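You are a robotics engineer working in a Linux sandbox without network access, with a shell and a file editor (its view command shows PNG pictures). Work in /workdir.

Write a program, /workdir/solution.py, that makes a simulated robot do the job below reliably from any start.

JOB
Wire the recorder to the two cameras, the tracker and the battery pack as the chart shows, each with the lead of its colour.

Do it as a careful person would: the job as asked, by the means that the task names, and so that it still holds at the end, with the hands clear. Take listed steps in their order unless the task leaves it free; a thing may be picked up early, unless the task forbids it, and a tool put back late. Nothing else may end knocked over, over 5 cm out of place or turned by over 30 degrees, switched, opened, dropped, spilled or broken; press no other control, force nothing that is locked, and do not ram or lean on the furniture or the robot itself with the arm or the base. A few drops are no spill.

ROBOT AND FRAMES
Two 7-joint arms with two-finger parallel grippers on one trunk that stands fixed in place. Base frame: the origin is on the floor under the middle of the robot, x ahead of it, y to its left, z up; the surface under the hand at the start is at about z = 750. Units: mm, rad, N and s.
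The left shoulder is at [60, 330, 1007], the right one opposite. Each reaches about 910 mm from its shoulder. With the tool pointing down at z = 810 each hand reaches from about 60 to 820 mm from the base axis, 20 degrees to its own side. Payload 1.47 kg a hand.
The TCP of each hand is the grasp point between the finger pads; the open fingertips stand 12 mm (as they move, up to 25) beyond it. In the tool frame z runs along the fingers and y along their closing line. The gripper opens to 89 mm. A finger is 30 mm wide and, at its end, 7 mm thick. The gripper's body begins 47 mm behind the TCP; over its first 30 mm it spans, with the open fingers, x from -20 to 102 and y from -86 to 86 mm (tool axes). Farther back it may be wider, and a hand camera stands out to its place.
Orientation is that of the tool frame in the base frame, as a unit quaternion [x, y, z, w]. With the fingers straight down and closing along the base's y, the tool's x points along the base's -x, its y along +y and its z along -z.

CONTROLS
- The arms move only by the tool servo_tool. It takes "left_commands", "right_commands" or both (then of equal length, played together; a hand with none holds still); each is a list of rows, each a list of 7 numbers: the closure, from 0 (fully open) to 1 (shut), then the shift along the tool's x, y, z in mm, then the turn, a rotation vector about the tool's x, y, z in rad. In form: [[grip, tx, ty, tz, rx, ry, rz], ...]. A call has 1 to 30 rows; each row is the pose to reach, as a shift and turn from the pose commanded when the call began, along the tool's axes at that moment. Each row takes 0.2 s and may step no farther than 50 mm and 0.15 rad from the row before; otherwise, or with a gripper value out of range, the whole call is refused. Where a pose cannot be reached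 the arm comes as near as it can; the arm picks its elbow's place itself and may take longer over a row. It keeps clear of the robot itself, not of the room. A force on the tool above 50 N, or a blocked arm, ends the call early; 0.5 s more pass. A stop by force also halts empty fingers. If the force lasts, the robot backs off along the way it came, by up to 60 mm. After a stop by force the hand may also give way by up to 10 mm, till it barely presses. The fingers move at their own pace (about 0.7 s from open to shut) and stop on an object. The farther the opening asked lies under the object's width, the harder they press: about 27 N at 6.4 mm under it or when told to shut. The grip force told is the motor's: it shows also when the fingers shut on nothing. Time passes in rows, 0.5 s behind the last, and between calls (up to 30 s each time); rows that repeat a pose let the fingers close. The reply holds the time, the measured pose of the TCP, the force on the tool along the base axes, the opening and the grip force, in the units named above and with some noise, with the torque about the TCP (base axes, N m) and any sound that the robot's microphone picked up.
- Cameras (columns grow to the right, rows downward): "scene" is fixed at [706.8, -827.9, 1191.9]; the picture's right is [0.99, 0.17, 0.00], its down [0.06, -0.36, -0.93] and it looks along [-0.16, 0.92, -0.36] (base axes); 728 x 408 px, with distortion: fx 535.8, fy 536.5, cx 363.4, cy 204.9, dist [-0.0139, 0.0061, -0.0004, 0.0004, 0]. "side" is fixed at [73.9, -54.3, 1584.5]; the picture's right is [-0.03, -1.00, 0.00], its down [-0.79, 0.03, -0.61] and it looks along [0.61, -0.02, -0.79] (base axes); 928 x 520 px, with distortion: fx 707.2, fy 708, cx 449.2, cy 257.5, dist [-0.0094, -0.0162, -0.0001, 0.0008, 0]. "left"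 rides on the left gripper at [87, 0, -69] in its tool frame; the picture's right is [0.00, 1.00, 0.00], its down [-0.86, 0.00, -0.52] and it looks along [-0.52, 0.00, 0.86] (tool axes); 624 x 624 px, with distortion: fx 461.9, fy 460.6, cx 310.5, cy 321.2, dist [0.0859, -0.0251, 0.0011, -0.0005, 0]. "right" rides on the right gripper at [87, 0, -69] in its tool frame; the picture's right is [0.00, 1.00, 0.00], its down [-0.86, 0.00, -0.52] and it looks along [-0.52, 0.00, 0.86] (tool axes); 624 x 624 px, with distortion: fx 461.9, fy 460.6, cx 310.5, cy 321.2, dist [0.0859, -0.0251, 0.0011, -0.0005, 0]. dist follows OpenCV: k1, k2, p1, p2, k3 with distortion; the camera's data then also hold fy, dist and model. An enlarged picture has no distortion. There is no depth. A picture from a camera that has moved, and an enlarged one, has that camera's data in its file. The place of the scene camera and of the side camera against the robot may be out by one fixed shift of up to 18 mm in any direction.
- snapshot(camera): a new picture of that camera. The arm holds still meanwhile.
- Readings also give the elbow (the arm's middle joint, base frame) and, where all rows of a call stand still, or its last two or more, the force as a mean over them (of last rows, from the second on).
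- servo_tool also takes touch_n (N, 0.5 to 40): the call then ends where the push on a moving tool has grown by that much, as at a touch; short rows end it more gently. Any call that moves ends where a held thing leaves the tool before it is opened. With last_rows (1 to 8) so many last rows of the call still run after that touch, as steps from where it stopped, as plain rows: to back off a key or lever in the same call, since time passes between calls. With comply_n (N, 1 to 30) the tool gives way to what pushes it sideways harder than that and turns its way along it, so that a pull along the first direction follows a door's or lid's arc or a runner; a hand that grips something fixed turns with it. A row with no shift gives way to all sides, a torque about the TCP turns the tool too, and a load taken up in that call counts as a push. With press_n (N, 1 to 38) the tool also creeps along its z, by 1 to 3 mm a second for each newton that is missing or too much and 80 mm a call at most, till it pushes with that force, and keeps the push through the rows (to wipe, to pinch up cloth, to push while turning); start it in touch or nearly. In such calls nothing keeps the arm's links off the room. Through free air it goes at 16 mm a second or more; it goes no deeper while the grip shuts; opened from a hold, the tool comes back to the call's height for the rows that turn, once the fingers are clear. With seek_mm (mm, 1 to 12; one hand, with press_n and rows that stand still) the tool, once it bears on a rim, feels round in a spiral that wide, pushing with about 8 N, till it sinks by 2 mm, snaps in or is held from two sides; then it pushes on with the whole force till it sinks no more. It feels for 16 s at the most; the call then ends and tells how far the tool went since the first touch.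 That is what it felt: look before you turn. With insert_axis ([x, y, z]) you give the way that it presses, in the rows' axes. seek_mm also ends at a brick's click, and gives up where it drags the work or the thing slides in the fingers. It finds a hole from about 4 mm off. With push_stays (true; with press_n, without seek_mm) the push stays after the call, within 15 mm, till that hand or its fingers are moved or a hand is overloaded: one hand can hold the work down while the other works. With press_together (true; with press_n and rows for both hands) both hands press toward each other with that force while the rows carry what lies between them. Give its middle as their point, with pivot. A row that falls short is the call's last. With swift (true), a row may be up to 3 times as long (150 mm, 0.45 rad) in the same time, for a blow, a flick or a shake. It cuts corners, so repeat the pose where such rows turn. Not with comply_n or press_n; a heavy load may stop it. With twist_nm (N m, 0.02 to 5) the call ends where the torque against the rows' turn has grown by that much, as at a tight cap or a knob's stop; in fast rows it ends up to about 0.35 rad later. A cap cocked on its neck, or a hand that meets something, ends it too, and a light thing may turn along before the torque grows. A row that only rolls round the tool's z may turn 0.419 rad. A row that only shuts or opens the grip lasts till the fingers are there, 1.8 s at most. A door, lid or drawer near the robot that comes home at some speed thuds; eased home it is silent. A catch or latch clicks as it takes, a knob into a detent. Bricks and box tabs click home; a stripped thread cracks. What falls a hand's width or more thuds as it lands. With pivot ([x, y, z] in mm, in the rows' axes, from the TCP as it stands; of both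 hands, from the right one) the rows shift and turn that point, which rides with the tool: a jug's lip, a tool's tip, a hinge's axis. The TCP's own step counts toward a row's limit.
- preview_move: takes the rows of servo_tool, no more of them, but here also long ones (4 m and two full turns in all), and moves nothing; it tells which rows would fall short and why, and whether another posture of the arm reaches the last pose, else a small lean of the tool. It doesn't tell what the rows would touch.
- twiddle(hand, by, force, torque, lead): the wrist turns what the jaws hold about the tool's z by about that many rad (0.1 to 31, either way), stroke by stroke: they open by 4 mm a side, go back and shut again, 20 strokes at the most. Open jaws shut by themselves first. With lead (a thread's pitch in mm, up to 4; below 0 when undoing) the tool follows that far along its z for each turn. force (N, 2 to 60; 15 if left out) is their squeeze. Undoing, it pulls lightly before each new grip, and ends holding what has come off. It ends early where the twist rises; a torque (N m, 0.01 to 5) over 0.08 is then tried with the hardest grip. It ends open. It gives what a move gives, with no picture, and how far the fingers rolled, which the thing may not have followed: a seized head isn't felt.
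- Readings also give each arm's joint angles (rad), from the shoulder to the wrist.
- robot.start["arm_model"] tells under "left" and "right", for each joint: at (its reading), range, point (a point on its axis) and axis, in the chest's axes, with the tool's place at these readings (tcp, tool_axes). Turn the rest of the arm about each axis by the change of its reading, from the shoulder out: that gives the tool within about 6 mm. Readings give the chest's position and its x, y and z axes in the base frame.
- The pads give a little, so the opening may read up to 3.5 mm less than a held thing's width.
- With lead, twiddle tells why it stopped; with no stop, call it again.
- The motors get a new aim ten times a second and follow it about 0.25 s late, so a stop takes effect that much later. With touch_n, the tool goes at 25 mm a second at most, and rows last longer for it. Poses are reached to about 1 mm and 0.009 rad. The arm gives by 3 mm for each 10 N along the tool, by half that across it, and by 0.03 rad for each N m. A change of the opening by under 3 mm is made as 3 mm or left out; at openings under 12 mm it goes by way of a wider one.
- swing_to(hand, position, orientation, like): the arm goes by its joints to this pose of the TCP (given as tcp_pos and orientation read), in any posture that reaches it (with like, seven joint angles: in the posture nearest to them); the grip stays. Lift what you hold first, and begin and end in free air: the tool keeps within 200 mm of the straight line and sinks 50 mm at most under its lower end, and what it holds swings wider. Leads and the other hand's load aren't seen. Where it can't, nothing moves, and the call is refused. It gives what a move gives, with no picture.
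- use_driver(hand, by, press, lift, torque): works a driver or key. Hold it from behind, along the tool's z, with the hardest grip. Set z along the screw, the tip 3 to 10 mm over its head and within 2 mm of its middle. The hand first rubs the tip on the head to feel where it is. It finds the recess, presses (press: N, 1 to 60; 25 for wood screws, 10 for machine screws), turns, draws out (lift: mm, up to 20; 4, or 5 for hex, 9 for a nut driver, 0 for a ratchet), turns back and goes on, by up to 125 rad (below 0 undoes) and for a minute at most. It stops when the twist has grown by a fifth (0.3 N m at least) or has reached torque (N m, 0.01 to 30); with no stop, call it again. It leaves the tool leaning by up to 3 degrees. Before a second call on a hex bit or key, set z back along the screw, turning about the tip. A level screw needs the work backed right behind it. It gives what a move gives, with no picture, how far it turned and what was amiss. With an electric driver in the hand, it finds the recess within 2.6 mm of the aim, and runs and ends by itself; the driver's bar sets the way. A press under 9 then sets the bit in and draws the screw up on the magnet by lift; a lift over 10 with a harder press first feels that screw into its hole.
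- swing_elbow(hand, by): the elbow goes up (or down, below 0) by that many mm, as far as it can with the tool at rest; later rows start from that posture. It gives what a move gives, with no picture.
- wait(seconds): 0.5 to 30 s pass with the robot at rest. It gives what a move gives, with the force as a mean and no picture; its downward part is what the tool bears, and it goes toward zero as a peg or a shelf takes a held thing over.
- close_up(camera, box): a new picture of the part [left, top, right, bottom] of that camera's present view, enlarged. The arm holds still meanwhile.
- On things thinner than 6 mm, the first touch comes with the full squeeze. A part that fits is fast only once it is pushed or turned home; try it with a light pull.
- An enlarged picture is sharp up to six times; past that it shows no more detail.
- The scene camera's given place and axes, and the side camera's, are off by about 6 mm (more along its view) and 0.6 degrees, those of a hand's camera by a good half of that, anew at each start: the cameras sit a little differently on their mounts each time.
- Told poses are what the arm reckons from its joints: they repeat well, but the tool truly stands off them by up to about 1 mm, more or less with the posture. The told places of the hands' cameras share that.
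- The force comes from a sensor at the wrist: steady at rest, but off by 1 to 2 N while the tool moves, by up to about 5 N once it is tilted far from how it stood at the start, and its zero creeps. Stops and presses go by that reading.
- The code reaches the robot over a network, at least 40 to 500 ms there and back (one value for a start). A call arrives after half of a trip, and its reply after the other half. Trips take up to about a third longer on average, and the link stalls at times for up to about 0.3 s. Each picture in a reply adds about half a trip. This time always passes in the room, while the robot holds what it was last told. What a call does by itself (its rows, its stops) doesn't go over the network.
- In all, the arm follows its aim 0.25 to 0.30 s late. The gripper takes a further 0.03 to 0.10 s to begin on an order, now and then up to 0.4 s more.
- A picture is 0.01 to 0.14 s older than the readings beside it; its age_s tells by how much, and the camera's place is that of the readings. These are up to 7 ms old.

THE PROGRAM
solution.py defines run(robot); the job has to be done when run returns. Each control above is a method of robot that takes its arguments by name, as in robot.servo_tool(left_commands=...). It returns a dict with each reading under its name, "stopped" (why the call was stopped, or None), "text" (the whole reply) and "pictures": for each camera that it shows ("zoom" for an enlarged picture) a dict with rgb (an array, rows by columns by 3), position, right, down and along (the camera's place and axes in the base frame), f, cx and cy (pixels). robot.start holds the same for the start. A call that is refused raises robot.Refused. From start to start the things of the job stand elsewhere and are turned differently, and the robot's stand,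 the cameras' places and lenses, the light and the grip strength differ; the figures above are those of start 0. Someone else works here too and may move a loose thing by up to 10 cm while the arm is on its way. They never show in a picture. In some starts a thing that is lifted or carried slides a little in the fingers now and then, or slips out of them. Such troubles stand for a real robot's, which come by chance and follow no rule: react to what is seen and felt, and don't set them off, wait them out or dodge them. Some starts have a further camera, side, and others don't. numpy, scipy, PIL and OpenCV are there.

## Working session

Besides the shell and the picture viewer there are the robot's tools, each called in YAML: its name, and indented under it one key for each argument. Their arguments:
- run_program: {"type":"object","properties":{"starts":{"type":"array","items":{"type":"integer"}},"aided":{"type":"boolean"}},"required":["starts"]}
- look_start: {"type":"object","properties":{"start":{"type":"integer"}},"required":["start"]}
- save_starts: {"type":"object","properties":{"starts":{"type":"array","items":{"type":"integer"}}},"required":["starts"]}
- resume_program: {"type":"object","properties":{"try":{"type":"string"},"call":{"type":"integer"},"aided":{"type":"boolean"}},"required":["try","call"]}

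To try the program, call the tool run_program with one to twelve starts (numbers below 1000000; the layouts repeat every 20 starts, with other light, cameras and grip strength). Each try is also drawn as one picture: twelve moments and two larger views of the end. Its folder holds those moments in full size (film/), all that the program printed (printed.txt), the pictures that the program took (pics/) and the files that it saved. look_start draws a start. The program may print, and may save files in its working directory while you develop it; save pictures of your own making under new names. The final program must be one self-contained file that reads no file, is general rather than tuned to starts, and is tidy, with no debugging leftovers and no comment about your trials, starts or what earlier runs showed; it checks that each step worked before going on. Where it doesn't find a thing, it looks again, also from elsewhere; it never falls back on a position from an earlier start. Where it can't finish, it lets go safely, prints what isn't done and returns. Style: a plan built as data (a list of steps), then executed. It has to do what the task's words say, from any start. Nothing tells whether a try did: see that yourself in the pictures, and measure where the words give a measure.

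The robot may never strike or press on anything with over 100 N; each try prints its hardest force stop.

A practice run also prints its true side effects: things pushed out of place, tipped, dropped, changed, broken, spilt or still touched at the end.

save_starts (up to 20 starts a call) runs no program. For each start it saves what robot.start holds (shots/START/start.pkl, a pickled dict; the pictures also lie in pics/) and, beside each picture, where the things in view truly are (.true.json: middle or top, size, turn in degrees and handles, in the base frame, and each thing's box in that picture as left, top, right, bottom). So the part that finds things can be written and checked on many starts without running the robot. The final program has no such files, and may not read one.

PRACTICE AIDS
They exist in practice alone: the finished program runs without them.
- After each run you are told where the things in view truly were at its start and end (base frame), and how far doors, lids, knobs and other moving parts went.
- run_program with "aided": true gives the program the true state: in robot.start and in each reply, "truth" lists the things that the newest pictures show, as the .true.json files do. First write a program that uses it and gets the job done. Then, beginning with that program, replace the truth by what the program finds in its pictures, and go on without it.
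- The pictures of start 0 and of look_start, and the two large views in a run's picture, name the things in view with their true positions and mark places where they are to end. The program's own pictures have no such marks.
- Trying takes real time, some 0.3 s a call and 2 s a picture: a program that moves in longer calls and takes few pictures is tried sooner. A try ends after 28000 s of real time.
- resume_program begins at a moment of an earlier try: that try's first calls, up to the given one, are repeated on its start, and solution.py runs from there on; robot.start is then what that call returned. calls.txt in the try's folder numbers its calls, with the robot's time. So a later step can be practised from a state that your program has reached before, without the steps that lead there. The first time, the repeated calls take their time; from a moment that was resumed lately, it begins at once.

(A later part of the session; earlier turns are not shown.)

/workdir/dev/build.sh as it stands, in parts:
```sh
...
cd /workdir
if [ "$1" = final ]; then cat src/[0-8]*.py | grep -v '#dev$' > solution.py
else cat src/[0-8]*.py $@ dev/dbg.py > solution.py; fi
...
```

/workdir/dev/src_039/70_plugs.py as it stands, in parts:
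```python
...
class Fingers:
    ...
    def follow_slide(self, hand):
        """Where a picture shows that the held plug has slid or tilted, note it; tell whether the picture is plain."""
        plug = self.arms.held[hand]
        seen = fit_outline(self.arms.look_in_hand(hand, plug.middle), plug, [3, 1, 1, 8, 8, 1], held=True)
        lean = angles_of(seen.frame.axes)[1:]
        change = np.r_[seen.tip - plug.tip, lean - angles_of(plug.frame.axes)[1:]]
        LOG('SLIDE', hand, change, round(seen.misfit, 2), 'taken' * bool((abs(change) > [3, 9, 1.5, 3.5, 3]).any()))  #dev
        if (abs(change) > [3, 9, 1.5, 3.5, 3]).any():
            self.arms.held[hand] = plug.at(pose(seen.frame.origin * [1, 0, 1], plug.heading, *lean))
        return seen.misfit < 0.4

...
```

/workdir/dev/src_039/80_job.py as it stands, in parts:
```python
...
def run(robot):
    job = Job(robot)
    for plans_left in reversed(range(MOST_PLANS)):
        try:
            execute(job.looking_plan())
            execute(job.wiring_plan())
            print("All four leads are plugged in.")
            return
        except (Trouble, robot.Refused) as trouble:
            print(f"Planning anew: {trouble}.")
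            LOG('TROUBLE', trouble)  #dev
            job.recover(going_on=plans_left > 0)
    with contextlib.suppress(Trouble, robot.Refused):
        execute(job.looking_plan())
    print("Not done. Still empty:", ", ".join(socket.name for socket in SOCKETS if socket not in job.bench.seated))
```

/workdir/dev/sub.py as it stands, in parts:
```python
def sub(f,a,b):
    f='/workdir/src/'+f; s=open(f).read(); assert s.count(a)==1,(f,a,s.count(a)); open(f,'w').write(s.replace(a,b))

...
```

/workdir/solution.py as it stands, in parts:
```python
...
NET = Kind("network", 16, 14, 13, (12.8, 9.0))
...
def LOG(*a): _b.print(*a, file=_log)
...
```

```bash
cd /workdir; cat src/50_arms.py src/60_bench.py
```

```text
# ---------------------------------------------------------------- moving the arms

TOOL_TO_HAND = np.diag([-1.0, 1.0, -1.0])
CAMERA_AT, CAMERA_TILT = np.array([-87.0, 0, 69]), 31
FULL_OPENING = 89
WRIST_UP, REACH = 247, 705
PARKED = {"left": pose((-140, 40, 260), 175), "right": pose((470, -50, 240), 190)}
POSTURES = {"left": [-1.43, 0.87, 2.33, 2.37, -0.59, 1.48, 0.3], "right": [0.13, 0.63, -0.2, 1.13, 0.12, 1.42, 0.5]}


def aimed(target, heading, tilt, distance):
    """The hand's place that has its camera look at the target, tilted so far from straight down."""
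    pitch = tilt - CAMERA_TILT
    camera = np.array(target, float) + distance * axes_of((heading, tilt, 0))[:, 2]
    return pose(camera - axes_of((heading, pitch, 0)) @ CAMERA_AT, heading, pitch)


class Arms:
    """Both arms, driven in a working frame. A hand's frame has its fingers down and its camera behind."""

    def __init__(self, robot):
        self.robot, self.reading = robot, robot.start
        self.base = pose((0, 0, 0))
        self.mounts = {hand: np.zeros(6) for hand in HANDS}
        self.closure = {hand: max(0.0, 1 - self.width(hand) / FULL_OPENING) for hand in HANDS}
        self.cameras = {hand: self.place(hand).inverse() * View(robot.start["pictures"][hand], hand).told
                        for hand in HANDS}
        chest = np.array(robot.start["chest position"])
        self.shoulders = {hand: chest + robot.start["arm_model"][hand]["point"][0] for hand in HANDS}
        self.held = {}

    def place(self, hand):
        axes = Rotation.from_quat(self.reading[hand + "_orientation"]).as_matrix() @ TOOL_TO_HAND
        return self.base.inverse() * Frame(self.reading[hand + "_tcp_pos"], axes)

    def width(self, hand):
        return self.reading[hand + "_gripper_width"]

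    def force(self, hand):
        return np.array(self.reading[hand + "_contact_force"]) @ self.base.axes

    def holds(self, hand):
        """Whether the plug that a hand took is still between its fingers."""
        if hand in self.held and self.width(hand) < self.held[hand].across - 2.5:
            del self.held[hand]
        return hand in self.held

    def inward(self, hand, position):
        """The heading from a position to the hand's shoulder."""
        return heading_of(self.base.into(self.shoulders[hand]) - position)

    def easy_heading(self, hand, position):
        """The heading that leaves the last wrist joint in the middle of its range."""
        return self.inward(hand, position) - 28 * (hand == "left")

    def spare_reach(self, hand, place):
        return REACH - np.linalg.norm(place.out(WRIST_UP * UP) - self.base.into(self.shoulders[hand]))

    def drawn_in(self, hand, place, suits=lambda place: True):
        """The place, shifted towards the shoulder until it is within reach and suits."""
        for _ in range(30):
            if self.spare_reach(hand, place) >= 0 and suits(place):
                break
            place = pose(10 * toward(self.inward(hand, place.origin))) * place
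        return place

    def leaning(self, hand, position):
        """The hand at a position, square to the rail, and leaning to its shoulder as far as its reach needs."""
        axis = toward(self.inward(hand, np.array(position)) + 90)
        for lean in range(0, 55, 5):
            place = Frame(position, Rotation.from_rotvec(lean * axis, degrees=True).as_matrix() @ axes_of((180, 0, 0)))
            if self.spare_reach(hand, place) > 10:
                break
        return place

    def way(self, hand, goal):
        """Position and angles of a hand now and at its goal, with headings that don't wind up the wrist."""
        wound = np.degrees(self.reading[hand + "_joint angles"][-1]) * (1 if hand == "left" else -1)
        ends = np.array([np.r_[place.origin, angles_of(place.axes)] for place in (self.place(hand), goal)])
        middle = self.easy_heading(hand, ends[0, :3])
        ends[0, 3] = nearest_turn(ends[0, 3], middle + wound)
        ends[1, 3] = nearest_turn(ends[1, 3], nearest_turn(self.easy_heading(hand, ends[1, :3]), middle))
        return ends

    def row(self, hand, place):
        step = self.place(hand).inverse() * place
        turn = Rotation.from_matrix(step.axes).as_rotvec()
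        return [self.closure[hand], *map(float, TOOL_TO_HAND @ step.origin), *map(float, TOOL_TO_HAND @ turn)]

    def play(self, rows, **options):
        loads = {hand: self.held[hand] for hand in rows if hand in self.held}
        self.reading = self.robot.servo_tool(**{hand + "_commands": r for hand, r in rows.items()}, **options)
        for hand, plug in loads.items():
            if not self.holds(hand):
                raise Trouble(f"the {plug.colour} plug slipped out of the {hand} hand")
        return not self.reading["stopped"]

    def try_move(self, goals, step=45, turn=8, **options):
        """Take hands straight to their goals, and tell whether they got there."""
        for _ in range(8):
            ways = {hand: self.way(hand, goal) for hand, goal in goals.items()}
            count = max(1 + int(max(np.linalg.norm((b - a)[:3]) / step, abs(b - a)[3:].sum() / turn))
                        for a, b in ways.values())
            parts = np.arange(1, min(count, 20) + 1)[:, None] / count
            rows = {hand: [self.row(hand, pose(point[:3], *point[3:])) for point in a + parts * (b - a)]
                    for hand, (a, b) in ways.items()}
            if not self.play(rows, **options):
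                return False
            if count <= 20:
                break
        return all(np.linalg.norm(self.place(hand).origin - goal.origin) < 8 for hand, goal in goals.items())

    def move(self, goals, **options):
        if not self.try_move(goals, **options):
            raise Trouble("a hand did not get where it was sent")

    def shift(self, hand, by, step=20):
        """Shift a hand from where it was last told to be."""
        count = 1 + int(np.linalg.norm(by) / step)
        along = TOOL_TO_HAND @ (np.array(by, float) @ self.place(hand).axes)
        self.play({hand: [[self.closure[hand], *map(float, along * k / count), 0, 0, 0] for k in range(1, count + 1)]})

    def rise(self, hand, z):
        lacking = z - self.place(hand).origin[2]
        if lacking > 10:
            self.try_move({hand: self.drawn_in(hand, pose(lacking * UP) * self.place(hand))}, step=25)

    def settle(self, hand):
        """Swing a hand to its parking place, in a posture that keeps the shoulder clear of its stops."""
        if abs(np.subtract(self.reading[hand + "_joint angles"], POSTURES[hand])).max() > 0.3:
            goal = self.base * PARKED[hand]
            with contextlib.suppress(self.robot.Refused):
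                self.reading = self.robot.swing_to(
                    hand=hand, position=goal.origin.tolist(), like=POSTURES[hand],
                    orientation=Rotation.from_matrix(goal.axes @ TOOL_TO_HAND).as_quat().tolist())

    def park(self, hand):
        """Take an empty hand up and out of the way."""
        if np.linalg.norm(self.place(hand).origin - PARKED[hand].origin) > 8:
            self.rise(hand, 130)
            self.try_move({hand: PARKED[hand]})
        self.settle(hand)

    def jaws(self, hand, opening):
        if opening:
            self.held.pop(hand, None)
        if not opening or abs(opening - self.width(hand)) > 0.8:
            self.closure[hand] = float(np.clip(1 - opening / FULL_OPENING, 0, 1))
            self.play({hand: [[self.closure[hand], 0, 0, 0, 0, 0, 0]]})

    def rest(self):
        self.reading = self.robot.wait(seconds=0.5)

    def look_from(self, hand, place):
        """A picture taken with the hand at a place, or as near to it as it gets."""
        self.try_move({hand: place})
        self.rest()
        view = View(self.robot.snapshot(camera=hand)["pictures"][hand], hand, self.width(hand) > 85)
        view.frame = self.base.inverse() * view.told.nudged(self.mounts[hand])
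        return view

    def look_in_hand(self, hand, point, radius=34):
        """An enlarged picture of what the fingers hold; the point and the view are in the hand's frame."""
        lens = View(self.robot.start["pictures"][hand], hand)
        lens.frame = self.cameras[hand].nudged(self.mounts[hand])
        half = radius * lens.scale_at(point)
        middle = np.clip(lens.project(point), half, np.array(lens.rgb.shape[1::-1]) - half)
        reply = self.robot.close_up(camera=hand, box=[int(x) for x in np.r_[middle - half, middle + half]])
        view = View(reply["pictures"]["zoom"], hand, darkest=12)
        view.frame = lens.frame
        return view

# ---------------------------------------------------------------- what is known of the bench

Lead = namedtuple("Lead", "plugs covers")
LOOKOUTS = [(500, 200, 480), (620, 220, 440), (420, 280, 500)]
SOCKET_VIEWS = {
    "right": [(370, 25, 45, 260), (420, 140, 42, 220), (380, 100, 58, 210), (300, 115, 38, 200)],
    "left": [(100, 90, 45, 240), (60, 55, 40, 200), (120, 90, 62, 210), (60, 135, 45, 200)],
}
CHART_VIEWS = [((220, 370, 150), 75, 65, 480), ((200, 370, 150), 90, 55, 430), ((220, 350, 130), 60, 60, 520)]
SURVEY_VIEWS = {"left": [(90, -25, 90), (90, 130, 270)], "right": [(350, -50, 180), (390, 130, 270)]}
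CLOSE_LOOK, WIDE_LOOK = 135, 235


class Bench:
    def __init__(self, arms):
        self.arms = arms
        self.overviews, self.lookouts, self.rail_found = [], itertools.cycle(LOOKOUTS), False
        self.chart, self.wiring = None, {}
        self.table, self.leads, self.seated = None, {}, set()

    def kinds(self, colour):
        return [socket.kind for socket in self.wiring[colour]]

    def empty_sockets(self, colour):
        return [socket for socket in self.wiring[colour] if socket not in self.seated]

    def chooser(self, table=None):
        return GraspChooser(self.arms, table or self.table, self.chart, self.seated)

    def room_for(self, place, opening):
        return room_at(place.out(hand_shape(opening)), self.chart, self.seated)

    def look_over(self, x, y, height):
        """Pictures that look down on the table from both sides."""
        arms = self.arms
        arms.base, arms.mounts = pose((0, 0, 0)), {hand: np.zeros(6) for hand in HANDS}
        for hand in HANDS:
            arms.rise(hand, TABLE_Z + 280)
        return [arms.look_from(hand, aimed((x, side * y, TABLE_Z), 180, 0, height))
                for hand, side in zip(HANDS, (1, -1))]

    def find_rail(self):
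        """Find the rail roughly, then fix it and both hand cameras by looking into its sockets."""
        arms, views = self.arms, []
        if self.overviews:
            self.overviews += self.look_over(*next(self.lookouts))
        else:
            self.overviews = [View(arms.robot.start["pictures"][hand], hand) for hand in HANDS]
        arms.base = guess_rail(self.overviews)
        for hand in SOCKET_VIEWS:
            arms.settle(hand)
        for hand, aims in SOCKET_VIEWS.items():
            views += [arms.look_from(hand, aimed((u, 0, SOCKET_Z), *aim)) for u, *aim in aims]
            arms.base, arms.mounts = calibrate(arms.base, views)
            if hand == "right":
                arms.park(hand)
        self.rail_found = True
        _pk.dump(dict(base=(arms.base.origin, arms.base.axes), mounts=arms.mounts), open('cal.pkl', 'wb'))  #dev

    def read_chart(self):
        for aim in CHART_VIEWS:
            view = self.arms.look_from("left", aimed(*aim))
            self.chart = find_chart(view)
            colours = self.chart and read_chart(view, self.chart)
            LOG('CHART', self.chart and self.chart.origin, self.chart and angles_of(self.chart.axes), colours)  #dev
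            if colours:
                self.wiring = {colour: [s for s, c in zip(SOCKETS, colours) if c == colour] for colour in COLOURS}
                return
        raise Trouble("the chart could not be read")

    def survey(self):
        """Look down in front of the rail and behind it; note the loose leads and any socket that has emptied."""
        arms = self.arms
        views = []
        arms.park("right")
        for hand, aims in SURVEY_VIEWS.items():
            arms.jaws(hand, FULL_OPENING)
            arms.rise(hand, 130)
            views += [arms.look_from(hand, aimed((u, v, 0), heading, 0, 340)) for u, v, heading in aims]
            arms.park(hand)
        self.table = TableMap(views, self.chart)
        emptied = {socket for colour, sockets in self.wiring.items() for socket in sockets if socket in self.seated
                   and not seen_in_socket(self.table.view_of((socket.u, -BODY)), socket, colour)}
        self.seated -= emptied
        self.leads = {colour: self.find_lead(colour) for colour in COLOURS if self.empty_sockets(colour)}
        if emptied:
            raise Trouble("a plug is no longer in its socket")

    def find_lead(self, colour):
        """A lead's loose plugs from left to right, one of each kind that it needs, and what lies on it."""
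        kinds = [socket.kind for socket in self.empty_sockets(colour)]
        found = self.table.plugs(colour, kinds, self.seated, lying_plug)
        count = min(len(found), len(kinds))
        choices = [[fits[kind] for fits, kind in zip(some, order)]
                   for some in itertools.combinations(found, count) for order in itertools.permutations(kinds)]
        plugs = sorted(min(choices, key=lambda plugs: sum(map(doubt, plugs))), key=lambda plug: plug.middle[0])
        covers = self.table.covers(colour, plugs[0].tail, plugs[1].tail) if len(plugs) == 2 else {}
        LOG('LEAD', colour, [(p.kind.name, p.middle.round(), round(p.heading), p.on_side, round(p.misfit, 2)) for p in plugs], {c: int(n) for c, n in covers.items()})  #dev
        return Lead(plugs, covers)

    def hover_over(self, hand, plug, backwards, height):
        """A picture from above a plug's place, with the hand turned as if to take it."""
        arms, near = self.arms, plug.middle
        easy = arms.easy_heading(hand, near)
        heading = np.clip(nearest_turn(plug.heading + 180 * backwards, easy), easy - 120, easy + 120)
        hover = pose((near[0], near[1], height), heading)
        if near[1] < 0:
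            hover.origin[1] -= max(0.0, hover.out(CAMERA_AT)[1])
        arms.jaws(hand, 35)
        return arms.look_from(hand, arms.drawn_in(hand, hover, lambda place: self.room_for(place, 35) > 13))

    def look_at_plug(self, hand, expected, backwards):
        """Find a plug anew from close by, after a wider look if need be; gives it and the best grasp on it, if any."""
        height = CLOSE_LOOK
        for _ in range(5):
            near, view = expected.middle, self.hover_over(hand, expected, backwards, height)
            table = TableMap([view], self.chart, [(c - 160, c + 160) for c in near[:2]])
            self.table.add(view, slack=100)
            found = table.plugs(expected.colour, [expected.kind], self.seated, tilted_plug)
            if not found:
                if height == WIDE_LOOK:
                    break
                height = WIDE_LOOK
                continue
            plug = min((fits[expected.kind] for fits in found), key=lambda plug: np.linalg.norm(plug.middle - near))
            LOG('SEEN', plug.colour, plug.kind.name, plug.on_side, plug.frame.out([(plug.kind.nose - 38) / 2, 0, 0]), angles_of(plug.frame.axes).round(), 'wide' * (height == WIDE_LOOK), plug.misfit)  #dev
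            if height == CLOSE_LOOK and np.linalg.norm((plug.middle - near)[:2]) < 35 \
                    and turn_between(plug.heading, expected.heading) < 30:
                return plug, self.chooser(table).for_plug(hand, plug, backwards)
            expected, height = plug, CLOSE_LOOK
        raise Trouble(f"the {expected.colour} plug is not where it was")
```

```bash
cd /workdir; python3 - <<'E'
exec(open('/workdir/dev/sub.py').read())
sub('70_plugs.py', """        LOG('SLIDE', hand, change, round(seen.misfit, 2), 'taken' * bool((abs(change) > [3, 9, 1.5, 3.5, 3]).any()))  #dev
        if (abs(change) > [3, 9, 1.5, 3.5, 3]).any():
""", """        harmless = [3, 9, 1.5, 2 if plug.kind is NET else 3.5, 3]
        LOG('SLIDE', hand, change, round(seen.misfit, 2), 'taken' * bool((abs(change) > harmless).any()))  #dev
        if (abs(change) > harmless).any():
""")
E
dev/build.sh final; python3 dev/lint.py; wc -l solution.py; grep -nE "LOG|_pk|_sys|#dev|open\(|pickle|truth" solution.py; grep -n -B3 -A2 "^# -----" solution.py
```

```text
undefined set()
unused ['run'] ['_']
unknown members set()
long []
1567 solution.py
48-    """A step did not work out."""
49-
50-
51:# ---------------------------------------------------------------- geometry
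52-
53-def unit(vector):
--
160-        return (y < 0.14) | ((x < 0.31) & self.wide_open)
161-
162-
163:# ---------------------------------------------------------------- finding the rail
164-
165-def rail_patterns(points):
--
299-    return rail, mounts
300-
301-
302:# ---------------------------------------------------------------- the chart, the leads and their plugs
303-
304-COLOURS = ("red", "green", "blue", "yellow")
--
591-    along, aside, _ = plug.frame.into(fitted.frame.origin)
592-    return fitted.misfit < 0.45 and abs(aside) < 5 and -4 < along < 10
593-
594:# ---------------------------------------------------------------- choosing grasps
595-
596-FINGER_END = 24.7
--
729-                cost = grasp.cost + 0.2 * np.linalg.norm(point - near) + 25 * repeats(point, tried)
730-                grasps.append(grasp._replace(cost=cost))
731-        return grasps
732:# ---------------------------------------------------------------- moving the arms
733-
734-TOOL_TO_HAND = np.diag([-1.0, 1.0, -1.0])
--
901-        view.frame = lens.frame
902-        return view
903-
904:# ---------------------------------------------------------------- what is known of the bench
905-
906-Lead = namedtuple("Lead", "plugs covers")
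--
1030-        raise Trouble(f"the {expected.colour} plug is not where it was")
1031-
1032-
1033:# ---------------------------------------------------------------- handling single plugs
1034-
1035-SEARCH = [(0, 0), (0, -1.5), (0, 1.5), (1.5, 0), (-1.5, 0), (0, -3), (0, 3),
--
1225-                return
1226-        raise Trouble(f"the plug did not go into the {socket.name} socket")
1227-
1228:# ---------------------------------------------------------------- whole leads, and the plan
1229-
1230-Step = namedtuple("Step", "text action args", defaults=[()])
```

```bash
cd /workdir; cat src/20_rail.py src/30_leads.py | grep -v '#dev$'
```

```text
# ---------------------------------------------------------------- finding the rail

def rail_patterns(points):
    """What the rail looks like from above: weights for 'not wood', 'dark' and 'dark on top'."""
    u, v = points[..., 0], points[..., 1]
    tops = [(u > a) & (u < b) & (v > 0) & (v < DEVICE_DEPTH) for a, b in DEVICE_SPANS]
    devices = np.any(tops, axis=0)
    margin = (u > -50) & (u < 500) & (v > -25) & (v < DEVICE_DEPTH + 25) & ~devices
    dome = np.hypot(u, v - 32) < 13
    return [devices - 0.7 * margin,
            1.0 * (tops[2] | tops[4]) + 0.5 * (tops[1] | tops[3]) - 0.6 * margin,
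            4.0 * dome - 2.5 * (tops[0] & ~dome)]


def rail_evidence(view, area, step):
    """Maps that answer to rail_patterns; zero where the view shows nothing."""
    layers, seen = [], True
    for z in (0, DEVICE_TOP):
        points = grid(*area, TABLE_Z + z, step)
        colours, inside = view.sample(points)
        seen = seen & inside & view.past_fingers(points)
        layers.append(colours)
    whole = view.rgb[::4, ::4].reshape(-1, 3).astype(np.float32) + 10
    warmth = (whole[:, 0] - whole[:, 2]) / whole.sum(1)
    wood = np.median(whole[warmth > np.percentile(warmth, 75)], axis=0)
    cold = [np.clip(1.4 - 1.6 * (c[..., 0] - c[..., 2]) / (c.sum(-1) + 30) * wood.sum() / (wood[0] - wood[2]), 0, 1)
            * np.clip(2 - c.sum(-1) / wood.sum(), 0.5, 1) for c in layers]
    dark = [np.clip(1.5 - 1.8 * c.sum(-1) / wood.sum(), 0, 1) for c in layers]
    return [(layer - 0.5) * seen for layer in (np.minimum(*cold), np.minimum(*dark), dark[1])]


def guess_rail(views, step=3.0, reach=285):
    """The rail's frame, to about a centimetre, from pictures that look down on the table."""
    area = ((-150, 1200), (-850, 850))
    maps = np.sum([rail_evidence(view, area, step) for view in views], axis=0).astype(np.float32)
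    window = grid((-reach, reach + 1), (-reach, reach + 1), 0, step)
    middle = np.array([225.0, DEVICE_DEPTH / 2, 0])

    def trial(yaw):
        patterns = rail_patterns(pose((0, 0, 0), yaw).into(window) + middle)
        score = sum(cv2.matchTemplate(layer, pattern.astype(np.float32), cv2.TM_CCORR)
                    for layer, pattern in zip(maps, patterns))
        _, best, _, (col, row) = cv2.minMaxLoc(score)
        return best, yaw, (area[0][0] + reach + col * step, area[1][0] + reach + row * step, TABLE_Z)

    rough = max(trial(yaw) for yaw in np.arange(-180, 180, 4.0))[1]
    _, yaw, centre = max(trial(yaw) for yaw in rough + np.arange(-3, 3.1, 0.5))
    return pose(pose(centre, yaw).out(-middle), yaw)


FACE_SCALE = 5


def socket_pattern(socket):
    """A socket seen square on: a dark hole with a thin bright rim in the device's face."""
    half = np.array(socket.kind.hole) / 2
    count = np.round((half + 3) * FACE_SCALE)
    x, y = np.meshgrid(*[np.arange(-n, n + 1) / FACE_SCALE for n in count])
    if socket.kind is BARREL:
        out = np.hypot(x, y) - half[0]
    else:
        out = np.maximum(abs(x) - half[0], abs(y) - half[1])
    shade = np.clip(out * FACE_SCALE + 0.5, 0, 1) \
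        - (1 - socket.shade) * np.clip((out - 0.75) * FACE_SCALE + 0.5, 0, 1)
    return cv2.GaussianBlur(shade.astype(np.float32), (0, 0), 0.3 * FACE_SCALE)


def socket_scores(view, socket, radius, depth):
    """How well the socket fits at each shift within the radius, at that depth, or None if it is out of sight."""
    line = view.frame.origin - [socket.u, 0, SOCKET_Z]
    if np.linalg.norm(line) > 330 or -line[1] < 0.35 * np.linalg.norm(line):
        return None
    pattern = socket_pattern(socket)
    rows, cols = [n // 2 + radius * FACE_SCALE for n in pattern.shape]
    du, dz = np.meshgrid(np.arange(-cols, cols + 1) / FACE_SCALE, np.arange(-rows, rows + 1) / FACE_SCALE)
    face, inside = view.sample(np.stack([socket.u + du, 0 * du + depth, SOCKET_Z + dz], -1))
    if inside.mean() < 0.9:
        return None
    return cv2.matchTemplate(face.mean(-1), pattern, cv2.TM_CCOEFF_NORMED)


def sight_sockets(view, radius, depths):
    """The sockets that a view shows, as (view, socket, pixel); they must agree on one shift of the rail."""
    slack, trials = 3 * FACE_SCALE, []
    for depth in depths:
        scores = {s: socket_scores(view, s, radius, depth) for s in SOCKETS}
        scores = {s: score for s, score in scores.items() if score is not None}
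        joint = sum(np.clip(ndimage.maximum_filter(score, slack), 0, 1) ** 6 for score in scores.values())
        trials.append((np.max(joint), depth, joint, scores))
    best, depth, joint, scores = max(trials)
    if not scores:
        return []
    near = ndimage.maximum_filter(joint == best, 2 * slack)
    near[[0, -1], :] = near[:, [0, -1]] = False
    found = []
    for socket, score in scores.items():
        row, col = np.unravel_index(np.where(near, score, -1).argmax(), score.shape)
        lines = score[row, col - 1:col + 2], score[row - 1:row + 2, col]
        if score[row, col] < 0.75 or any(b <= max(a, c) for a, b, c in lines):
            continue
        fine = [(a - c) / (2 * (a - 2 * b + c)) for a, b, c in lines]
        du, dz = (np.array([col, row]) + fine) / FACE_SCALE - radius
        found.append((view, socket, view.project([socket.u + du, depth, SOCKET_Z + dz])))
    return found


def adjust(rail, sightings):
    """The rail's frame and each hand camera's mounting error that best explain the sightings."""
    spread = np.array([20, 20, 1.0, 4] + [3, 3, 6, 0.4, 0.4, 0.4] * 2)

    def unpack(x):
        return rail * pose((x[0], x[1], x[2] + TABLE_Z - rail.origin[2]), x[3]), dict(zip(HANDS, (x[4:10], x[10:])))

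    def misfit(x):
        frame, mounts = unpack(x)
        errors = [view.project(frame.out([socket.u, 0, SOCKET_Z]), view.told.nudged(mounts[view.hand])) - pixel
                  for view, socket, pixel in sightings]
        return np.r_[np.ravel(errors) / 0.6, x / spread]

    fit = least_squares(misfit, np.zeros(16), loss="soft_l1", f_scale=2.0)
    return *unpack(fit.x), float(np.median(abs(fit.fun[:-16]))) * 0.6


def calibrate(rail, views):
    """The rail's frame and the mounting errors, from a wide and then a narrow search for the sockets."""
    mounts = {hand: np.zeros(6) for hand in HANDS}
    for radius, depths in ((16, range(-24, 25, 4)), (5, (-3, 0, 3)), (4, (0,))):
        for view in views:
            view.frame = rail.inverse() * view.told.nudged(mounts[view.hand])
        sightings = [sighting for view in views for sighting in sight_sockets(view, radius, depths)]
        if not sightings:
            raise Trouble("the sockets are not where the rail seemed to be")
        rail, mounts, error = adjust(rail, sightings)
    counts = [sum(seen.hand == view.hand for seen, _, _ in sightings) for view in views]
    if min(counts) < 5 or error > 1.0:
        raise Trouble("the sockets could not be made out")
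    return rail, mounts


# ---------------------------------------------------------------- the chart, the leads and their plugs

COLOURS = ("red", "green", "blue", "yellow")
CHART_LEAN = 27


def ramp(value, middle, width):
    return np.clip((value - middle) / width + 0.5, 0, 1)


def hues(view):
    """Redness and blueness against green, as log ratios, so that shade does not matter."""
    logs = np.log(cv2.GaussianBlur(view.rgb.astype(np.float32), (0, 0), 0.7) + 0.26 * view.darkest)
    return logs[..., 0] - logs[..., 1], logs[..., 2] - logs[..., 1]


def colour_maps(view):
    """For each pixel, how far (0 to 1) it has each lead's colour. Wood, grey and glare share one tint."""
    if view.colours is None:
        red, blue = hues(view)
        tint = -blue - 2 * red
        tint -= np.clip(np.median(tint), -0.15, 0.15)
        lit = ramp(cv2.GaussianBlur(view.rgb, (0, 0), 1.0).max(-1), view.darkest, 0.42 * view.darkest)
        view.colours = np.stack([
            ramp(-tint, 0.45, 0.4),
            ramp(tint, 0.48, 0.4) * ramp(-red, 0.14, 0.1) * ramp(-blue, -0.05, 0.1),
            ramp(blue - red, 0.42, 0.3) * ramp(blue, 0.12, 0.1),
            ramp(tint, 0.28, 0.25) * ramp(red, -0.08, 0.08) * ramp(-blue, 0.3, 0.2)], -1) * lit[..., None]
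    return view.colours


def behind_devices(view, points):
    """Which points the devices hide from the camera."""
    camera, hidden = view.frame.origin, False
    for z in np.linspace(10, DEVICE_TOP + 2, 7):
        part = (z - points[..., 2]) / (camera[2] - points[..., 2])
        u, v = (points[..., k] + part * (camera[k] - points[..., k]) for k in (0, 1))
        hidden = hidden | ((part > 0) & (v > 1) & (v < DEVICE_DEPTH - 1)
                           & np.any([(u > a) & (u < b) for a, b in DEVICE_SPANS], axis=0))
    return hidden


def find_chart(view):
    """The chart's frame: its origin on the foot line, x along that line and z out of its face."""
    paleness = np.minimum(hues(view)[1], 0)
    strip = grid((-130, 131), (-130, 130), 0, 1.0)[:, ::10]
    best = (0.1, None)
    for yaw in np.arange(-24, 24.1, 1.0):
        across = pose((190, 300, 0), yaw)
        values, inside = view.sample(across.out(strip), paleness)
        step = np.r_[np.linspace(0.2, 1, 9), 0, -np.linspace(1, 0.2, 9)]
        profile = ndimage.median_filter(values, (41, 1), mode="nearest").mean(1)
        rise = np.convolve(profile, step / step[:9].sum(), "same") \
            * ndimage.minimum_filter1d(inside.all(1), len(step), mode="constant")
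        if rise.max() > best[0]:
            best = rise.max(), pose(across.out(strip[rise.argmax(), 13]), yaw, 0, 90 - CHART_LEAN)
    return best[1]


def read_chart(view, chart):
    """The colour of each socket's plug symbol, from left to right, or None if that is not plain."""
    maps, inside = view.sample(chart.out(grid((-350, 350), (60, 290), 0, 1.0)), colour_maps(view))
    symbols = []
    for k, colour in enumerate(COLOURS):
        thick = ndimage.binary_opening((maps[..., k] > 0.5) & inside, np.ones((10, 8)))
        labels, count = ndimage.label(thick)
        if count != 2:
            return None
        symbols += [(col, colour) for _, col in ndimage.center_of_mass(thick, labels, [1, 2])]
    return [colour for _, colour in sorted(symbols)]


class TableMap:
    """The lead colours on the table top, at one pixel a millimetre, put together from some views."""

    def __init__(self, views, chart, area=((-120, 570), (-230, 340))):
        self.views, self.chart, self.points = [], chart, grid(*area, 5, 1.0)
        self.corner = self.points[0, 0, :2]
        self.maps = np.zeros(self.points.shape[:2] + (len(COLOURS),), np.float32)
        self.source = np.full(self.points.shape[:2], -1)
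        self.distance = np.full(self.source.shape, np.inf)
        for view in views:
            self.add(view)

    def add(self, view, slack=0):
        """Take from a view what it shows from nearer by, give or take the slack."""
        maps, inside = view.sample(self.points, colour_maps(view))
        distance = np.linalg.norm(self.points - view.frame.origin, axis=-1)
        better = inside & view.past_fingers(self.points) & ~behind_devices(view, self.points) \
            & (self.chart.into(self.points)[..., 2] > 0) & (distance < self.distance + slack)
        self.maps[better], self.source[better], self.distance[better] = maps[better], len(self.views), distance[better]
        self.views.append(view)

    def cell(self, points):
        cells = np.round(np.asarray(points)[..., :2] - self.corner).astype(int)
        rows, cols = self.source.shape
        return np.clip(cells[..., 1], 0, rows - 1), np.clip(cells[..., 0], 0, cols - 1)

    def view_of(self, point):
        return self.views[self.source[self.cell(point)]]

    def of(self, colour):
        return self.maps[..., COLOURS.index(colour)]

    def besides(self, colour):
        return np.delete(self.maps, COLOURS.index(colour), -1).max(-1)

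    def plugs(self, colour, kinds, seated, fit):
        """The plugs of that colour that lie on the table, each as it fits each of the kinds."""
        own = self.of(colour)
        thick = cv2.GaussianBlur(own, (0, 0), 5)
        window = grid((-36, 37), (-36, 37), 0, 1.0)
        found = []
        for _ in range(4):
            row, col = np.unravel_index(thick.argmax(), thick.shape)
            if thick[row, col] < 0.5:
                break
            cv2.circle(thick, (int(col), int(row)), 22, 0, -1)
            patch = cv2.getRectSubPix(own, (89, 89), (float(col), float(row)))
            trials = []
            for heading in range(0, 360, 8):
                x, y, _ = np.moveaxis(pose((0, 0, 0), heading).into(window), -1, 0)
                shape = (abs(x) < 14) & (abs(y) < 7) | (x < 0) & (x > -32) & (abs(y) < 3)
                around = (abs(x) < 32) & (abs(y) < 13) & ~shape
                score = cv2.matchTemplate(patch, (shape - 0.6 * around).astype(np.float32), cv2.TM_CCORR)
                _, best, _, at = cv2.minMaxLoc(score)
                trials.append((best, heading, at))
            _, heading, at = max(trials)
            middle = self.points[row, col] + [at[0] - 8, at[1] - 8, 0]
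            view = self.view_of(self.points[row, col])
            if any(np.linalg.norm(view.at_height(middle, SOCKET_Z) - [s.u, -BODY / 2, SOCKET_Z]) < 14 for s in seated):
                continue
            guess = pose(middle + BODY / 2 * toward(heading), heading)
            fits = {kind: fit(view, colour, kind, guess) for kind in set(kinds)}
            plug = min(fits.values(), key=lambda plug: plug.misfit)
            if plug.misfit < 0.3 and all(np.linalg.norm(plug.middle - other[plug.kind].middle) > 10 for other in found):
                found.append(fits)
        return found

    def lead(self, colour):
        """The points that show a lead, without stray specks of its colour."""
        labels, _ = ndimage.label(self.of(colour) > 0.5, np.ones((3, 3)))
        return self.points[(labels > 0) & (np.bincount(labels.ravel())[labels] > 40)]

    def covers(self, colour, first, second):
        """The other leads that lie on a cable between two points, each with the least u at which it does."""
        own, others = cv2.GaussianBlur(self.of(colour), (0, 0), 1.2), self.besides(colour)
        gap = np.where(cv2.dilate(others, np.ones((3, 3))) > 0.4, 0.25, np.where(self.source < 0, 0.12, 0.02))
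        cost = (1 / np.maximum(own ** 2, gap)).ravel()
        index = np.arange(cost.size).reshape(own.shape)
        pairs = [(index[:, :-1], index[:, 1:], 1), (index[:-1], index[1:], 1),
                 (index[:-1, :-1], index[1:, 1:], 1.414), (index[:-1, 1:], index[1:, :-1], 1.414)]
        a, b = (np.concatenate([pair[k].ravel() for pair in pairs]) for k in (0, 1))
        lengths = np.concatenate([np.full(pair[0].size, pair[2]) for pair in pairs])
        graph = sparse.csr_matrix((lengths * (cost[a] + cost[b]), (a, b)), shape=(cost.size,) * 2)
        before = dijkstra(graph, False, index[self.cell(second)], return_predecessors=True)[1]
        chain = [index[self.cell(first)]]
        while before[chain[-1]] >= 0:
            chain.append(before[chain[-1]])
        shown, u = self.maps.reshape(-1, len(COLOURS))[chain], self.points[..., 0].ravel()[chain]
        covered = (shown.T > 0.4) & (shown[:, COLOURS.index(colour)] < 0.3)
        return {other: u[where].min() for other, where in zip(COLOURS, covered) if where.sum() > 1}


class Plug:
    """A plug; its frame sits in the middle of the body's front face, with x along the nose."""

    def __init__(self, colour, kind, frame, on_side=False, misfit=0.0):
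        self.colour, self.kind, self.frame, self.on_side, self.misfit = colour, kind, frame, on_side, misfit
        self.tip, self.middle, self.tail = frame.out([[x, 0, 0] for x in (kind.nose, -BODY / 2, -BODY - BOOT)])
        self.heading = heading_of(frame.axes[:, 0])
        self.across, self.tall = (kind.height, kind.width) if on_side else (kind.width, kind.height)

    def at(self, frame, misfit=0.0):
        return Plug(self.colour, self.kind, frame, self.on_side, misfit)


def box_corners(*spans):
    return np.array(list(itertools.product(*spans)), float)


def plug_parts(plug, rounding=2.0):
    """Point clouds whose hulls are the body, the boot and the first bit of cable."""
    ball = np.array([unit(p) for p in box_corners(*[(-1, 0, 1)] * 3) if p.any()])
    corners = box_corners(*[(-1, 1)] * 3) * (np.array([BODY, plug.across, plug.tall]) / 2 - rounding)
    body = (corners[:, None] + rounding * ball).reshape(-1, 3) - [BODY / 2, 0, 0]
    turn = np.linspace(0, 2 * np.pi, 12, endpoint=False)

    def ring(x, radius):
        return np.stack([np.full(12, x), radius * np.cos(turn), radius * np.sin(turn)], -1)

    return [body, np.r_[ring(-BODY, 3.6), ring(-BODY - BOOT, 2.6)],
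            np.r_[ring(-BODY - BOOT, CABLE_RADIUS), ring(-BODY - BOOT - 8, CABLE_RADIUS)]]


def outside(view, cloud, pixels):
    """How far, in pixels, each pixel lies outside the outline of a convex part."""
    projected = view.project(cloud)
    corners = projected[cv2.convexHull(projected.astype(np.float32), returnPoints=False).ravel()]
    edges = np.roll(corners, -1, 0) - corners
    normals = np.stack([edges[:, 1], -edges[:, 0]], -1) / (np.linalg.norm(edges, axis=1)[:, None] + 1e-9)
    return (pixels @ normals.T - (corners * normals).sum(1)).max(1)


def fit_outline(view, plug, spreads, held=False):
    """The plug, nudged along the axes that have a spread until its outline fits the patch of its colour.

    The pads mirror a held plug, so only the strip between them counts then."""
    maps, parts, index = colour_maps(view), plug_parts(plug), COLOURS.index(plug.colour)
    own, others = maps[..., index], np.delete(maps, index, -1).max(-1)
    section = np.array([1, plug.across / 2, plug.tall / 2])
    nose = box_corners((0, plug.kind.nose), (-0.84, 0.84), (-0.66, 0.66)) * section
    strip = box_corners((-BODY - BOOT - 4, 8), (-0.8, 0.8), (-1, 1)) * section
    scale, free = view.scale_at(plug.middle), np.flatnonzero(spreads)

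    def placed(values):
        change = np.zeros(6)
        change[free] = values[:-1]
        return plug.frame.nudged(change)

    def outline(frame, pixels):
        return np.min([outside(view, frame.out(part), pixels) for part in parts], axis=0)

    values, misfit = np.zeros(len(free) + 1), 1.0
    for blur in np.maximum(0.8, scale * np.array([2.5, 0.8, 0.2] if held else [1.5, 0.2])):
        frame = placed(values)
        shown = view.project(frame.out(np.r_[parts[0], parts[1]]))
        low = np.maximum(shown.min(0) - 4 * blur - scale, 0)
        high = np.minimum(shown.max(0) + 4 * blur + scale, np.array(own.shape[::-1]) - 1)
        if (high - low).min() < 4:
            return plug.at(frame, 1.0)
        stride = max(1, int(blur * 0.8))
        pixels = grid((int(low[0]), high[0]), (int(low[1]), high[1]), 0, stride)[..., :2].reshape(-1, 2)
        pixels = pixels[abs(outline(frame, pixels)) < 3 * blur + scale]
        cells = tuple(pixels.astype(int).T[::-1])
        weight = 1 - cv2.GaussianBlur(others, (0, 0), blur)[cells]
        if frame.into(view.frame.origin)[0] > 0:
            weight = weight * ramp(outside(view, frame.out(nose), pixels), blur, 2 * blur)
        if held:
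            weight = weight * (outside(view, frame.out(strip), pixels) < 0)
        seen = cv2.GaussianBlur(own, (0, 0), blur * 0.7)[cells]
        if weight.sum() < 20:
            return plug.at(frame, 1.0)
        weight *= 40 / np.sqrt(len(pixels))

        def errors(values):
            inside = 0.5 - 0.5 * np.tanh((outline(placed(values), pixels) - values[-1]) / blur)
            return np.r_[weight * (inside - seen), values / np.r_[np.array(spreads)[free], 0.3]]

        fit = least_squares(lambda shifted: errors(shifted - 10), values + 10, diff_step=1e-3, xtol=1e-3, max_nfev=20)
        values = fit.x - 10
        misfit = np.sqrt((fit.fun[:-len(values)] ** 2).sum() / (weight ** 2).sum())
    return plug.at(placed(values), misfit)


def doubt(plug):
    return plug.misfit * (1.5 if plug.on_side else 1)


def lying_plug(view, colour, kind, guess):
    """The plug, flat or on its side, that best fits the picture near the guess."""
    plugs = [Plug(colour, kind, guess, on_side) for on_side in {False, kind is not BARREL}]
    plugs = [plug.at(Frame(view.at_height(guess.origin, plug.tall / 2), guess.axes)) for plug in plugs]
    return min((fit_outline(view, plug, [10, 10, 0, 0, 0, 30]) for plug in plugs), key=doubt)


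def resting(view, plug):
    """The plug, shifted along the line of sight until it touches the table."""
    lowest = min(plug.frame.out(plug_parts(plug)[0])[:, 2].min(), plug.tip[2] - plug.kind.hole[1] / 2)
    origin = plug.frame.origin
    return plug.at(Frame(view.at_height(origin, origin[2] - lowest), plug.frame.axes), plug.misfit)


def tilted_plug(view, colour, kind, guess):
    """Like a lying plug, but where that fits far better, one that a bent cable holds on an edge or tail up."""
    level = lying_plug(view, colour, kind, guess)
    if level.misfit < 0.15:
        return level
    starts = [Plug(colour, kind, guess * pose((0, 0, 0), 0, pitch, roll), on_side)
              for on_side in {False, kind is not BARREL} for pitch, roll in ((-20, 0), (0, -30), (0, 30))]
    fits = [resting(view, fit_outline(view, resting(view, plug), [10, 10, 0, 20, 15, 30])) for plug in starts]
    fits = [plug for plug in fits if plug.misfit < 0.65 * level.misfit and abs(angles_of(plug.frame.axes)[2]) < 48]
    return min(fits, key=lambda plug: plug.misfit, default=level)


def seen_in_socket(view, socket, colour):
    """Whether the picture shows a plug of that colour in the socket."""
    plug = Plug(colour, socket.kind, pose((socket.u, 0, SOCKET_Z), 90))
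    fitted = fit_outline(view, plug, [5, 2, 0, 0, 0, 3])
    along, aside, _ = plug.frame.into(fitted.frame.origin)
    return fitted.misfit < 0.45 and abs(aside) < 5 and -4 < along < 10
```

```bash
cd /workdir; cat src/40_grasp.py | grep -v '#dev$'; cat dev/lint.py
```

```text
# ---------------------------------------------------------------- choosing grasps

FINGER_END = 24.7
GRASP_BEHIND = 20
HOVER, OVER_CABLES, LEAST_ROOM = 1.0, 5.0, 1.2
CROWDED = 20
WRIST_TURN = 145
Grasp = namedtuple("Grasp", "place opening cost")


def finger_ends(opening):
    """Points on the ends of both fingers, in the hand's frame."""
    return np.array([(x, side * (opening / 2 + y), -FINGER_END)
                     for x in np.linspace(-15, 15, 9) for side in (-1, 1) for y in (0, 3.5, 7)])


@functools.lru_cache(None)
def hand_shape(opening):
    """Points on the outside of the hand, in the hand's frame: finger tips, fingers, links, knuckles and body."""
    pad = opening / 2
    knuckle = 52 + 0.4 * opening
    outlines = [(height, 15.5, pad + 7) for height in (0, 3.5)]
    outlines += [(height, 16, pad + 13.5) for height in range(7, 70, 4)]
    outlines += [(height, 11, pad + height - 26) for height in range(42, 57, 2)]
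    outlines += [(57, 11, y) for y in np.linspace(pad + 31, knuckle, 8)] + [(64, 11, knuckle)]
    outlines += [(70, 20, y) for y in np.linspace(0, knuckle, 8)] + [(100, 35, 55), (160, 45, 55), (230, 65, 65)]
    points = [(x * depth, side * y, height - FINGER_END) for height, depth, y in outlines
              for x in np.linspace(-1, 1, 7) for side in (-1, 1)]
    return np.array(points + [(x, y, 72 - FINGER_END) for x in (-102, -72, -40) for y in (-17, 17)])


def box_distance(points, low, high):
    beyond = np.maximum(np.array(low) - points, points - np.array(high))
    return np.linalg.norm(np.maximum(beyond, 0), axis=-1) + np.minimum(beyond.max(-1), 0)


def room_at(points, chart, seated):
    """How far the points keep from the rail, the chart and the plugs already in their sockets."""
    boxes = [((a, 0, 0), (b, DEVICE_DEPTH, DEVICE_TOP)) for a, b in DEVICE_SPANS]
    boxes += [((u - 11, 21, 0), (u + 11, 43, 67.5)) for u in (85, 365)]
    boxes += [((-38, 4, -5), (488, 45.5, 3))]
    boxes += [((s.u - 9, -BODY - 2 * BOOT, SOCKET_Z - 8), (s.u + 9, 0, SOCKET_Z + 8)) for s in seated]
    dome = np.linalg.norm(points - [0, 32, DEVICE_TOP], axis=-1) - 14
    return min(dome.min(), chart.into(points)[:, 2].min() - 4,
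               *(box_distance(points, *box).min() for box in boxes))


def hand_over(point, angles, opening, aside, height):
    """The hand's place that has its fingers around a point, and so high above the table."""
    axes = axes_of(angles)
    z = height - (finger_ends(opening) @ axes[2]).min()
    return Frame(point + axes[:, 2] * (z - point[2]) / axes[2, 2] + aside * axes[:, 1], axes)


def repeats(point, tried):
    return sum(np.linalg.norm((point - spot)[:2]) < 15 for spot in tried)


class GraspChooser:
    """Tries leans and openings for a grasp, against the reach, the fixed things and the other leads."""

    def __init__(self, arms, table, chart, seated):
        self.arms, self.table, self.chart, self.seated = arms, table, chart, seated
        self.clutter = {}
        for colour in COLOURS:
            self.clutter[colour, HOVER] = others = table.besides(colour)
            self.clutter[colour, OVER_CABLES] = cv2.morphologyEx(others, cv2.MORPH_OPEN, np.ones((7, 7)))

    def crowding(self, colour, place, opening, height):
        """The cost of the fingers coming down on other leads, and of closing on them."""
        cost = 0
        for widths in ((opening + 3, opening), (opening - 6, opening - 14, 4)):
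            swept = place.out(np.concatenate([finger_ends(max(width, 0)) for width in widths]))
            touched = np.count_nonzero(self.clutter[colour, height][self.table.cell(swept)] > 0.5)
            cost += (2 * CROWDED + touched) * (touched > 1)
        return cost

    def best(self, hand, colour, point, angles, leans, gaps, highest):
        """The cheapest grasp; a gap is an opening, a shift aside, the finger tips' height and a cost."""
        if turn_between(angles[0], self.arms.easy_heading(hand, point)) > WRIST_TURN:
            return None
        grasps = []
        for (pitch, roll), (opening, aside, height, cost) in itertools.product(leans, gaps):
            place = hand_over(point, np.add(angles, (0, pitch, roll)), opening, aside, height)
            if self.arms.spare_reach(hand, place) < 0 or place.out(-FINGER_END * UP)[2] > max(highest, height + 0.1):
                continue
            room = room_at(place.out(hand_shape(opening)), self.chart, self.seated)
            if room >= LEAST_ROOM:
                cost += 4 * abs(roll) + 0.6 * abs(pitch) + 3 * max(0.0, 4 - room) - 0.3 * opening
                grasps.append(Grasp(place, opening, cost + self.crowding(colour, place, opening, height)))
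        return min(grasps, key=lambda grasp: grasp.cost, default=None)

    def for_plug(self, hand, plug, backwards):
        """A grasp on a plug's body; backwards, the camera stands over the nose instead of the cable.

        Fingers that lean towards the nose grip further back, so that they keep off the socket's face."""
        gaps = [(plug.across + more, aside, HOVER, 2 * abs(aside))
                for more, aside in ((11, 0), (6, 0), (7, -2), (7, 2))]
        gaps.append((plug.across + 8, 0, OVER_CABLES, CROWDED + 10))
        grasps = []
        for lean in (0, -8, 8, -16, 16):
            place = plug.frame * pose((-GRASP_BEHIND - 0.5 * max(lean, 0), 0, 0), 180 * backwards)
            leans = [(lean if backwards else -lean, roll) for roll in (0, -4, 4, -8, 8, -12, 12)]
            grasps.append(self.best(hand, plug.colour, place.origin, angles_of(place.axes) * [1, 0.8, 0.8], leans, gaps,
                                    place.origin[2] + plug.tall / 2 - 5))
        return min(filter(None, grasps), key=lambda grasp: grasp.cost, default=None)

    def pinch_at(self, hand, colour, lead, point, heading, raised):
        """A pinch across whatever part of a lead lies at a point; at a plug or the rail it may be a raised one."""
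        if turn_between(heading, self.arms.easy_heading(hand, point)) > 90:
            heading += 180
        frame = pose(point, heading)
        x, y, _ = frame.into(lead).T
        between = y[(abs(x) < 16) & (abs(y) < 20)]
        gaps = [(round(np.ptp(between) + more), 0, height, height)
                for more in (8, 13) for height in (HOVER, OVER_CABLES)[:1 + raised]]
        return self.best(hand, colour, frame.out([0, (between.min() + between.max()) / 2, 0]), (heading, 0, 0),
                         [(0, 0), (0, -4), (0, 4)], gaps, 5 if raised else 2.5)

    def for_dragging(self, hand, colour, plugs, near, tried):
        """The pinches on a lead that there is room for, cheapest near a point; the gaps between devices give room."""
        lead = self.table.lead(colour)
        spots = []
        for point in lead[np.argsort(np.linalg.norm(lead - near, axis=1))][:1600:24]:
            around = lead[np.linalg.norm(lead - point, axis=1) < 22]
            if len(around) > 100:
                spots.append((point, heading_of(np.linalg.svd(around - around.mean(0), False)[2][0])))
        for (_, first), (second, _) in zip(DEVICE_SPANS, DEVICE_SPANS[1:]):
            middle = (first + second) / 2
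            spots += [(np.r_[middle, point[1:]], 180) for point in lead[abs(lead[:, 0] - middle) < 11][::40]]
        grasps = []
        for point, heading in spots:
            at_plug = any(np.linalg.norm(plug.middle - point) < 30 for plug in plugs)
            grasp = self.pinch_at(hand, colour, lead, point, heading, at_plug or 0 < point[1] < DEVICE_DEPTH + 15)
            if grasp:
                cost = grasp.cost + 0.2 * np.linalg.norm(point - near) + 25 * repeats(point, tried)
                grasps.append(grasp._replace(cost=cost))
        return grasps
import ast,builtins,sys,re
src=open('/workdir/solution.py').read(); t=ast.parse(src)
defs=set(dir(builtins)); used=set(); attrs=set(); funcs={}
for n in ast.walk(t):
    if isinstance(n,(ast.FunctionDef,ast.ClassDef)): defs.add(n.name); funcs[n.name]=1
    elif isinstance(n,ast.arg): defs.add(n.arg)
    elif isinstance(n,ast.alias): defs.add((n.asname or n.name).split('.')[0])
    elif isinstance(n,ast.ExceptHandler) and n.name: defs.add(n.name)
    elif isinstance(n,ast.Name): (defs if isinstance(n.ctx,ast.Store) else used).add(n.id)
    elif isinstance(n,ast.Attribute):
        if isinstance(n.ctx,ast.Store): funcs.setdefault(n.attr,0)
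        else: attrs.add(n.attr)
print('undefined',used-defs)
print('unused',[f for f in funcs if f not in used|attrs and not f.startswith('__')],[n for n in defs-set(dir(builtins))-used-set(funcs)])
print('unknown members',{m for m in re.findall(r'(?:arms|bench|fingers|self|job|plug|table)\.(\w+)',src) if m not in funcs})
print('long',[i+1 for i,l in enumerate(src.split('\n')) if len(l)>120 and '#dev' not in l][:12])
```

```bash
cd /workdir; python3 - <<'E'
import glob
fs=sorted(glob.glob('src/[0-8]*.py'))
for f in fs:
    s=open(f).read().strip('\n')+'\n'
    if f!=fs[-1]: s+='\n\n'
    open(f,'w').write(s)
exec(open('/workdir/dev/sub.py').read())
sub('80_job.py',"        except (Trouble, robot.Refused) as trouble:\n","        except (Trouble, ValueError, robot.Refused) as trouble:\n")
sub('80_job.py',"    with contextlib.suppress(Trouble, robot.Refused):\n        execute","    with contextlib.suppress(Trouble, ValueError, robot.Refused):\n        execute")
E
dev/build.sh final; python3 dev/lint.py; wc -l solution.py; grep -nE "LOG|_pk|_sys|#dev|open\(|pickle|truth" solution.py; grep -n "#" solution.py; python3 -m pyflakes solution.py 2>&1 | head; python3 -m pycodestyle --max-line-length=120 solution.py 2>&1 | head; tail -30 solution.py; cp solution.py dev/final_040.py; mkdir -p dev/src_040; cp src/*.py dev/src_040/
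```

```text
undefined set()
unused ['run'] ['_']
unknown members set()
long []
1572 solution.py
51:# ---------------------------------------------------------------- geometry
163:# ---------------------------------------------------------------- finding the rail
302:# ---------------------------------------------------------------- the chart, the leads and their plugs
595:# ---------------------------------------------------------------- choosing grasps
735:# ---------------------------------------------------------------- moving the arms
908:# ---------------------------------------------------------------- what is known of the bench
1037:# ---------------------------------------------------------------- handling single plugs
1233:# ---------------------------------------------------------------- whole leads, and the plan
1251:    # ---- making a lead ready
1345:    # ---- taking a lead to its sockets
1449:    # ---- after trouble
1508:    # ---- the plans
python3.13: No module named pyflakes
python3.13: No module named pycodestyle
            steps += [Step(f"plug it into the {socket.name} socket", self.fingers.plug_in, [hand, socket])
                      for hand, socket in zip(HANDS, self.bench.wiring[colour])]
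        return steps + [Step("check the sockets and look over the table", self.bench.survey)]

    def wiring_plan(self):
        in_hand = [plug.colour for plug in self.arms.held.values()]
        colours = in_hand + [colour for colour in self.order() if colour not in in_hand]
        return [step for colour in colours for step in self.lead_plan(colour, colour in in_hand)]


def execute(plan):
    for step in plan:
        print(step.text)
        step.action(*step.args)


def run(robot):
    job = Job(robot)
    for plans_left in reversed(range(MOST_PLANS)):
        try:
            execute(job.looking_plan())
            execute(job.wiring_plan())
            print("All four leads are plugged in.")
            return
        except (Trouble, ValueError, robot.Refused) as trouble:
            print(f"Planning anew: {trouble}.")
            job.recover(going_on=plans_left > 0)
    with contextlib.suppress(Trouble, ValueError, robot.Refused):
        execute(job.looking_plan())
    print("Not done. Still empty:", ", ".join(socket.name for socket in SOCKETS if socket not in job.bench.seated))
```

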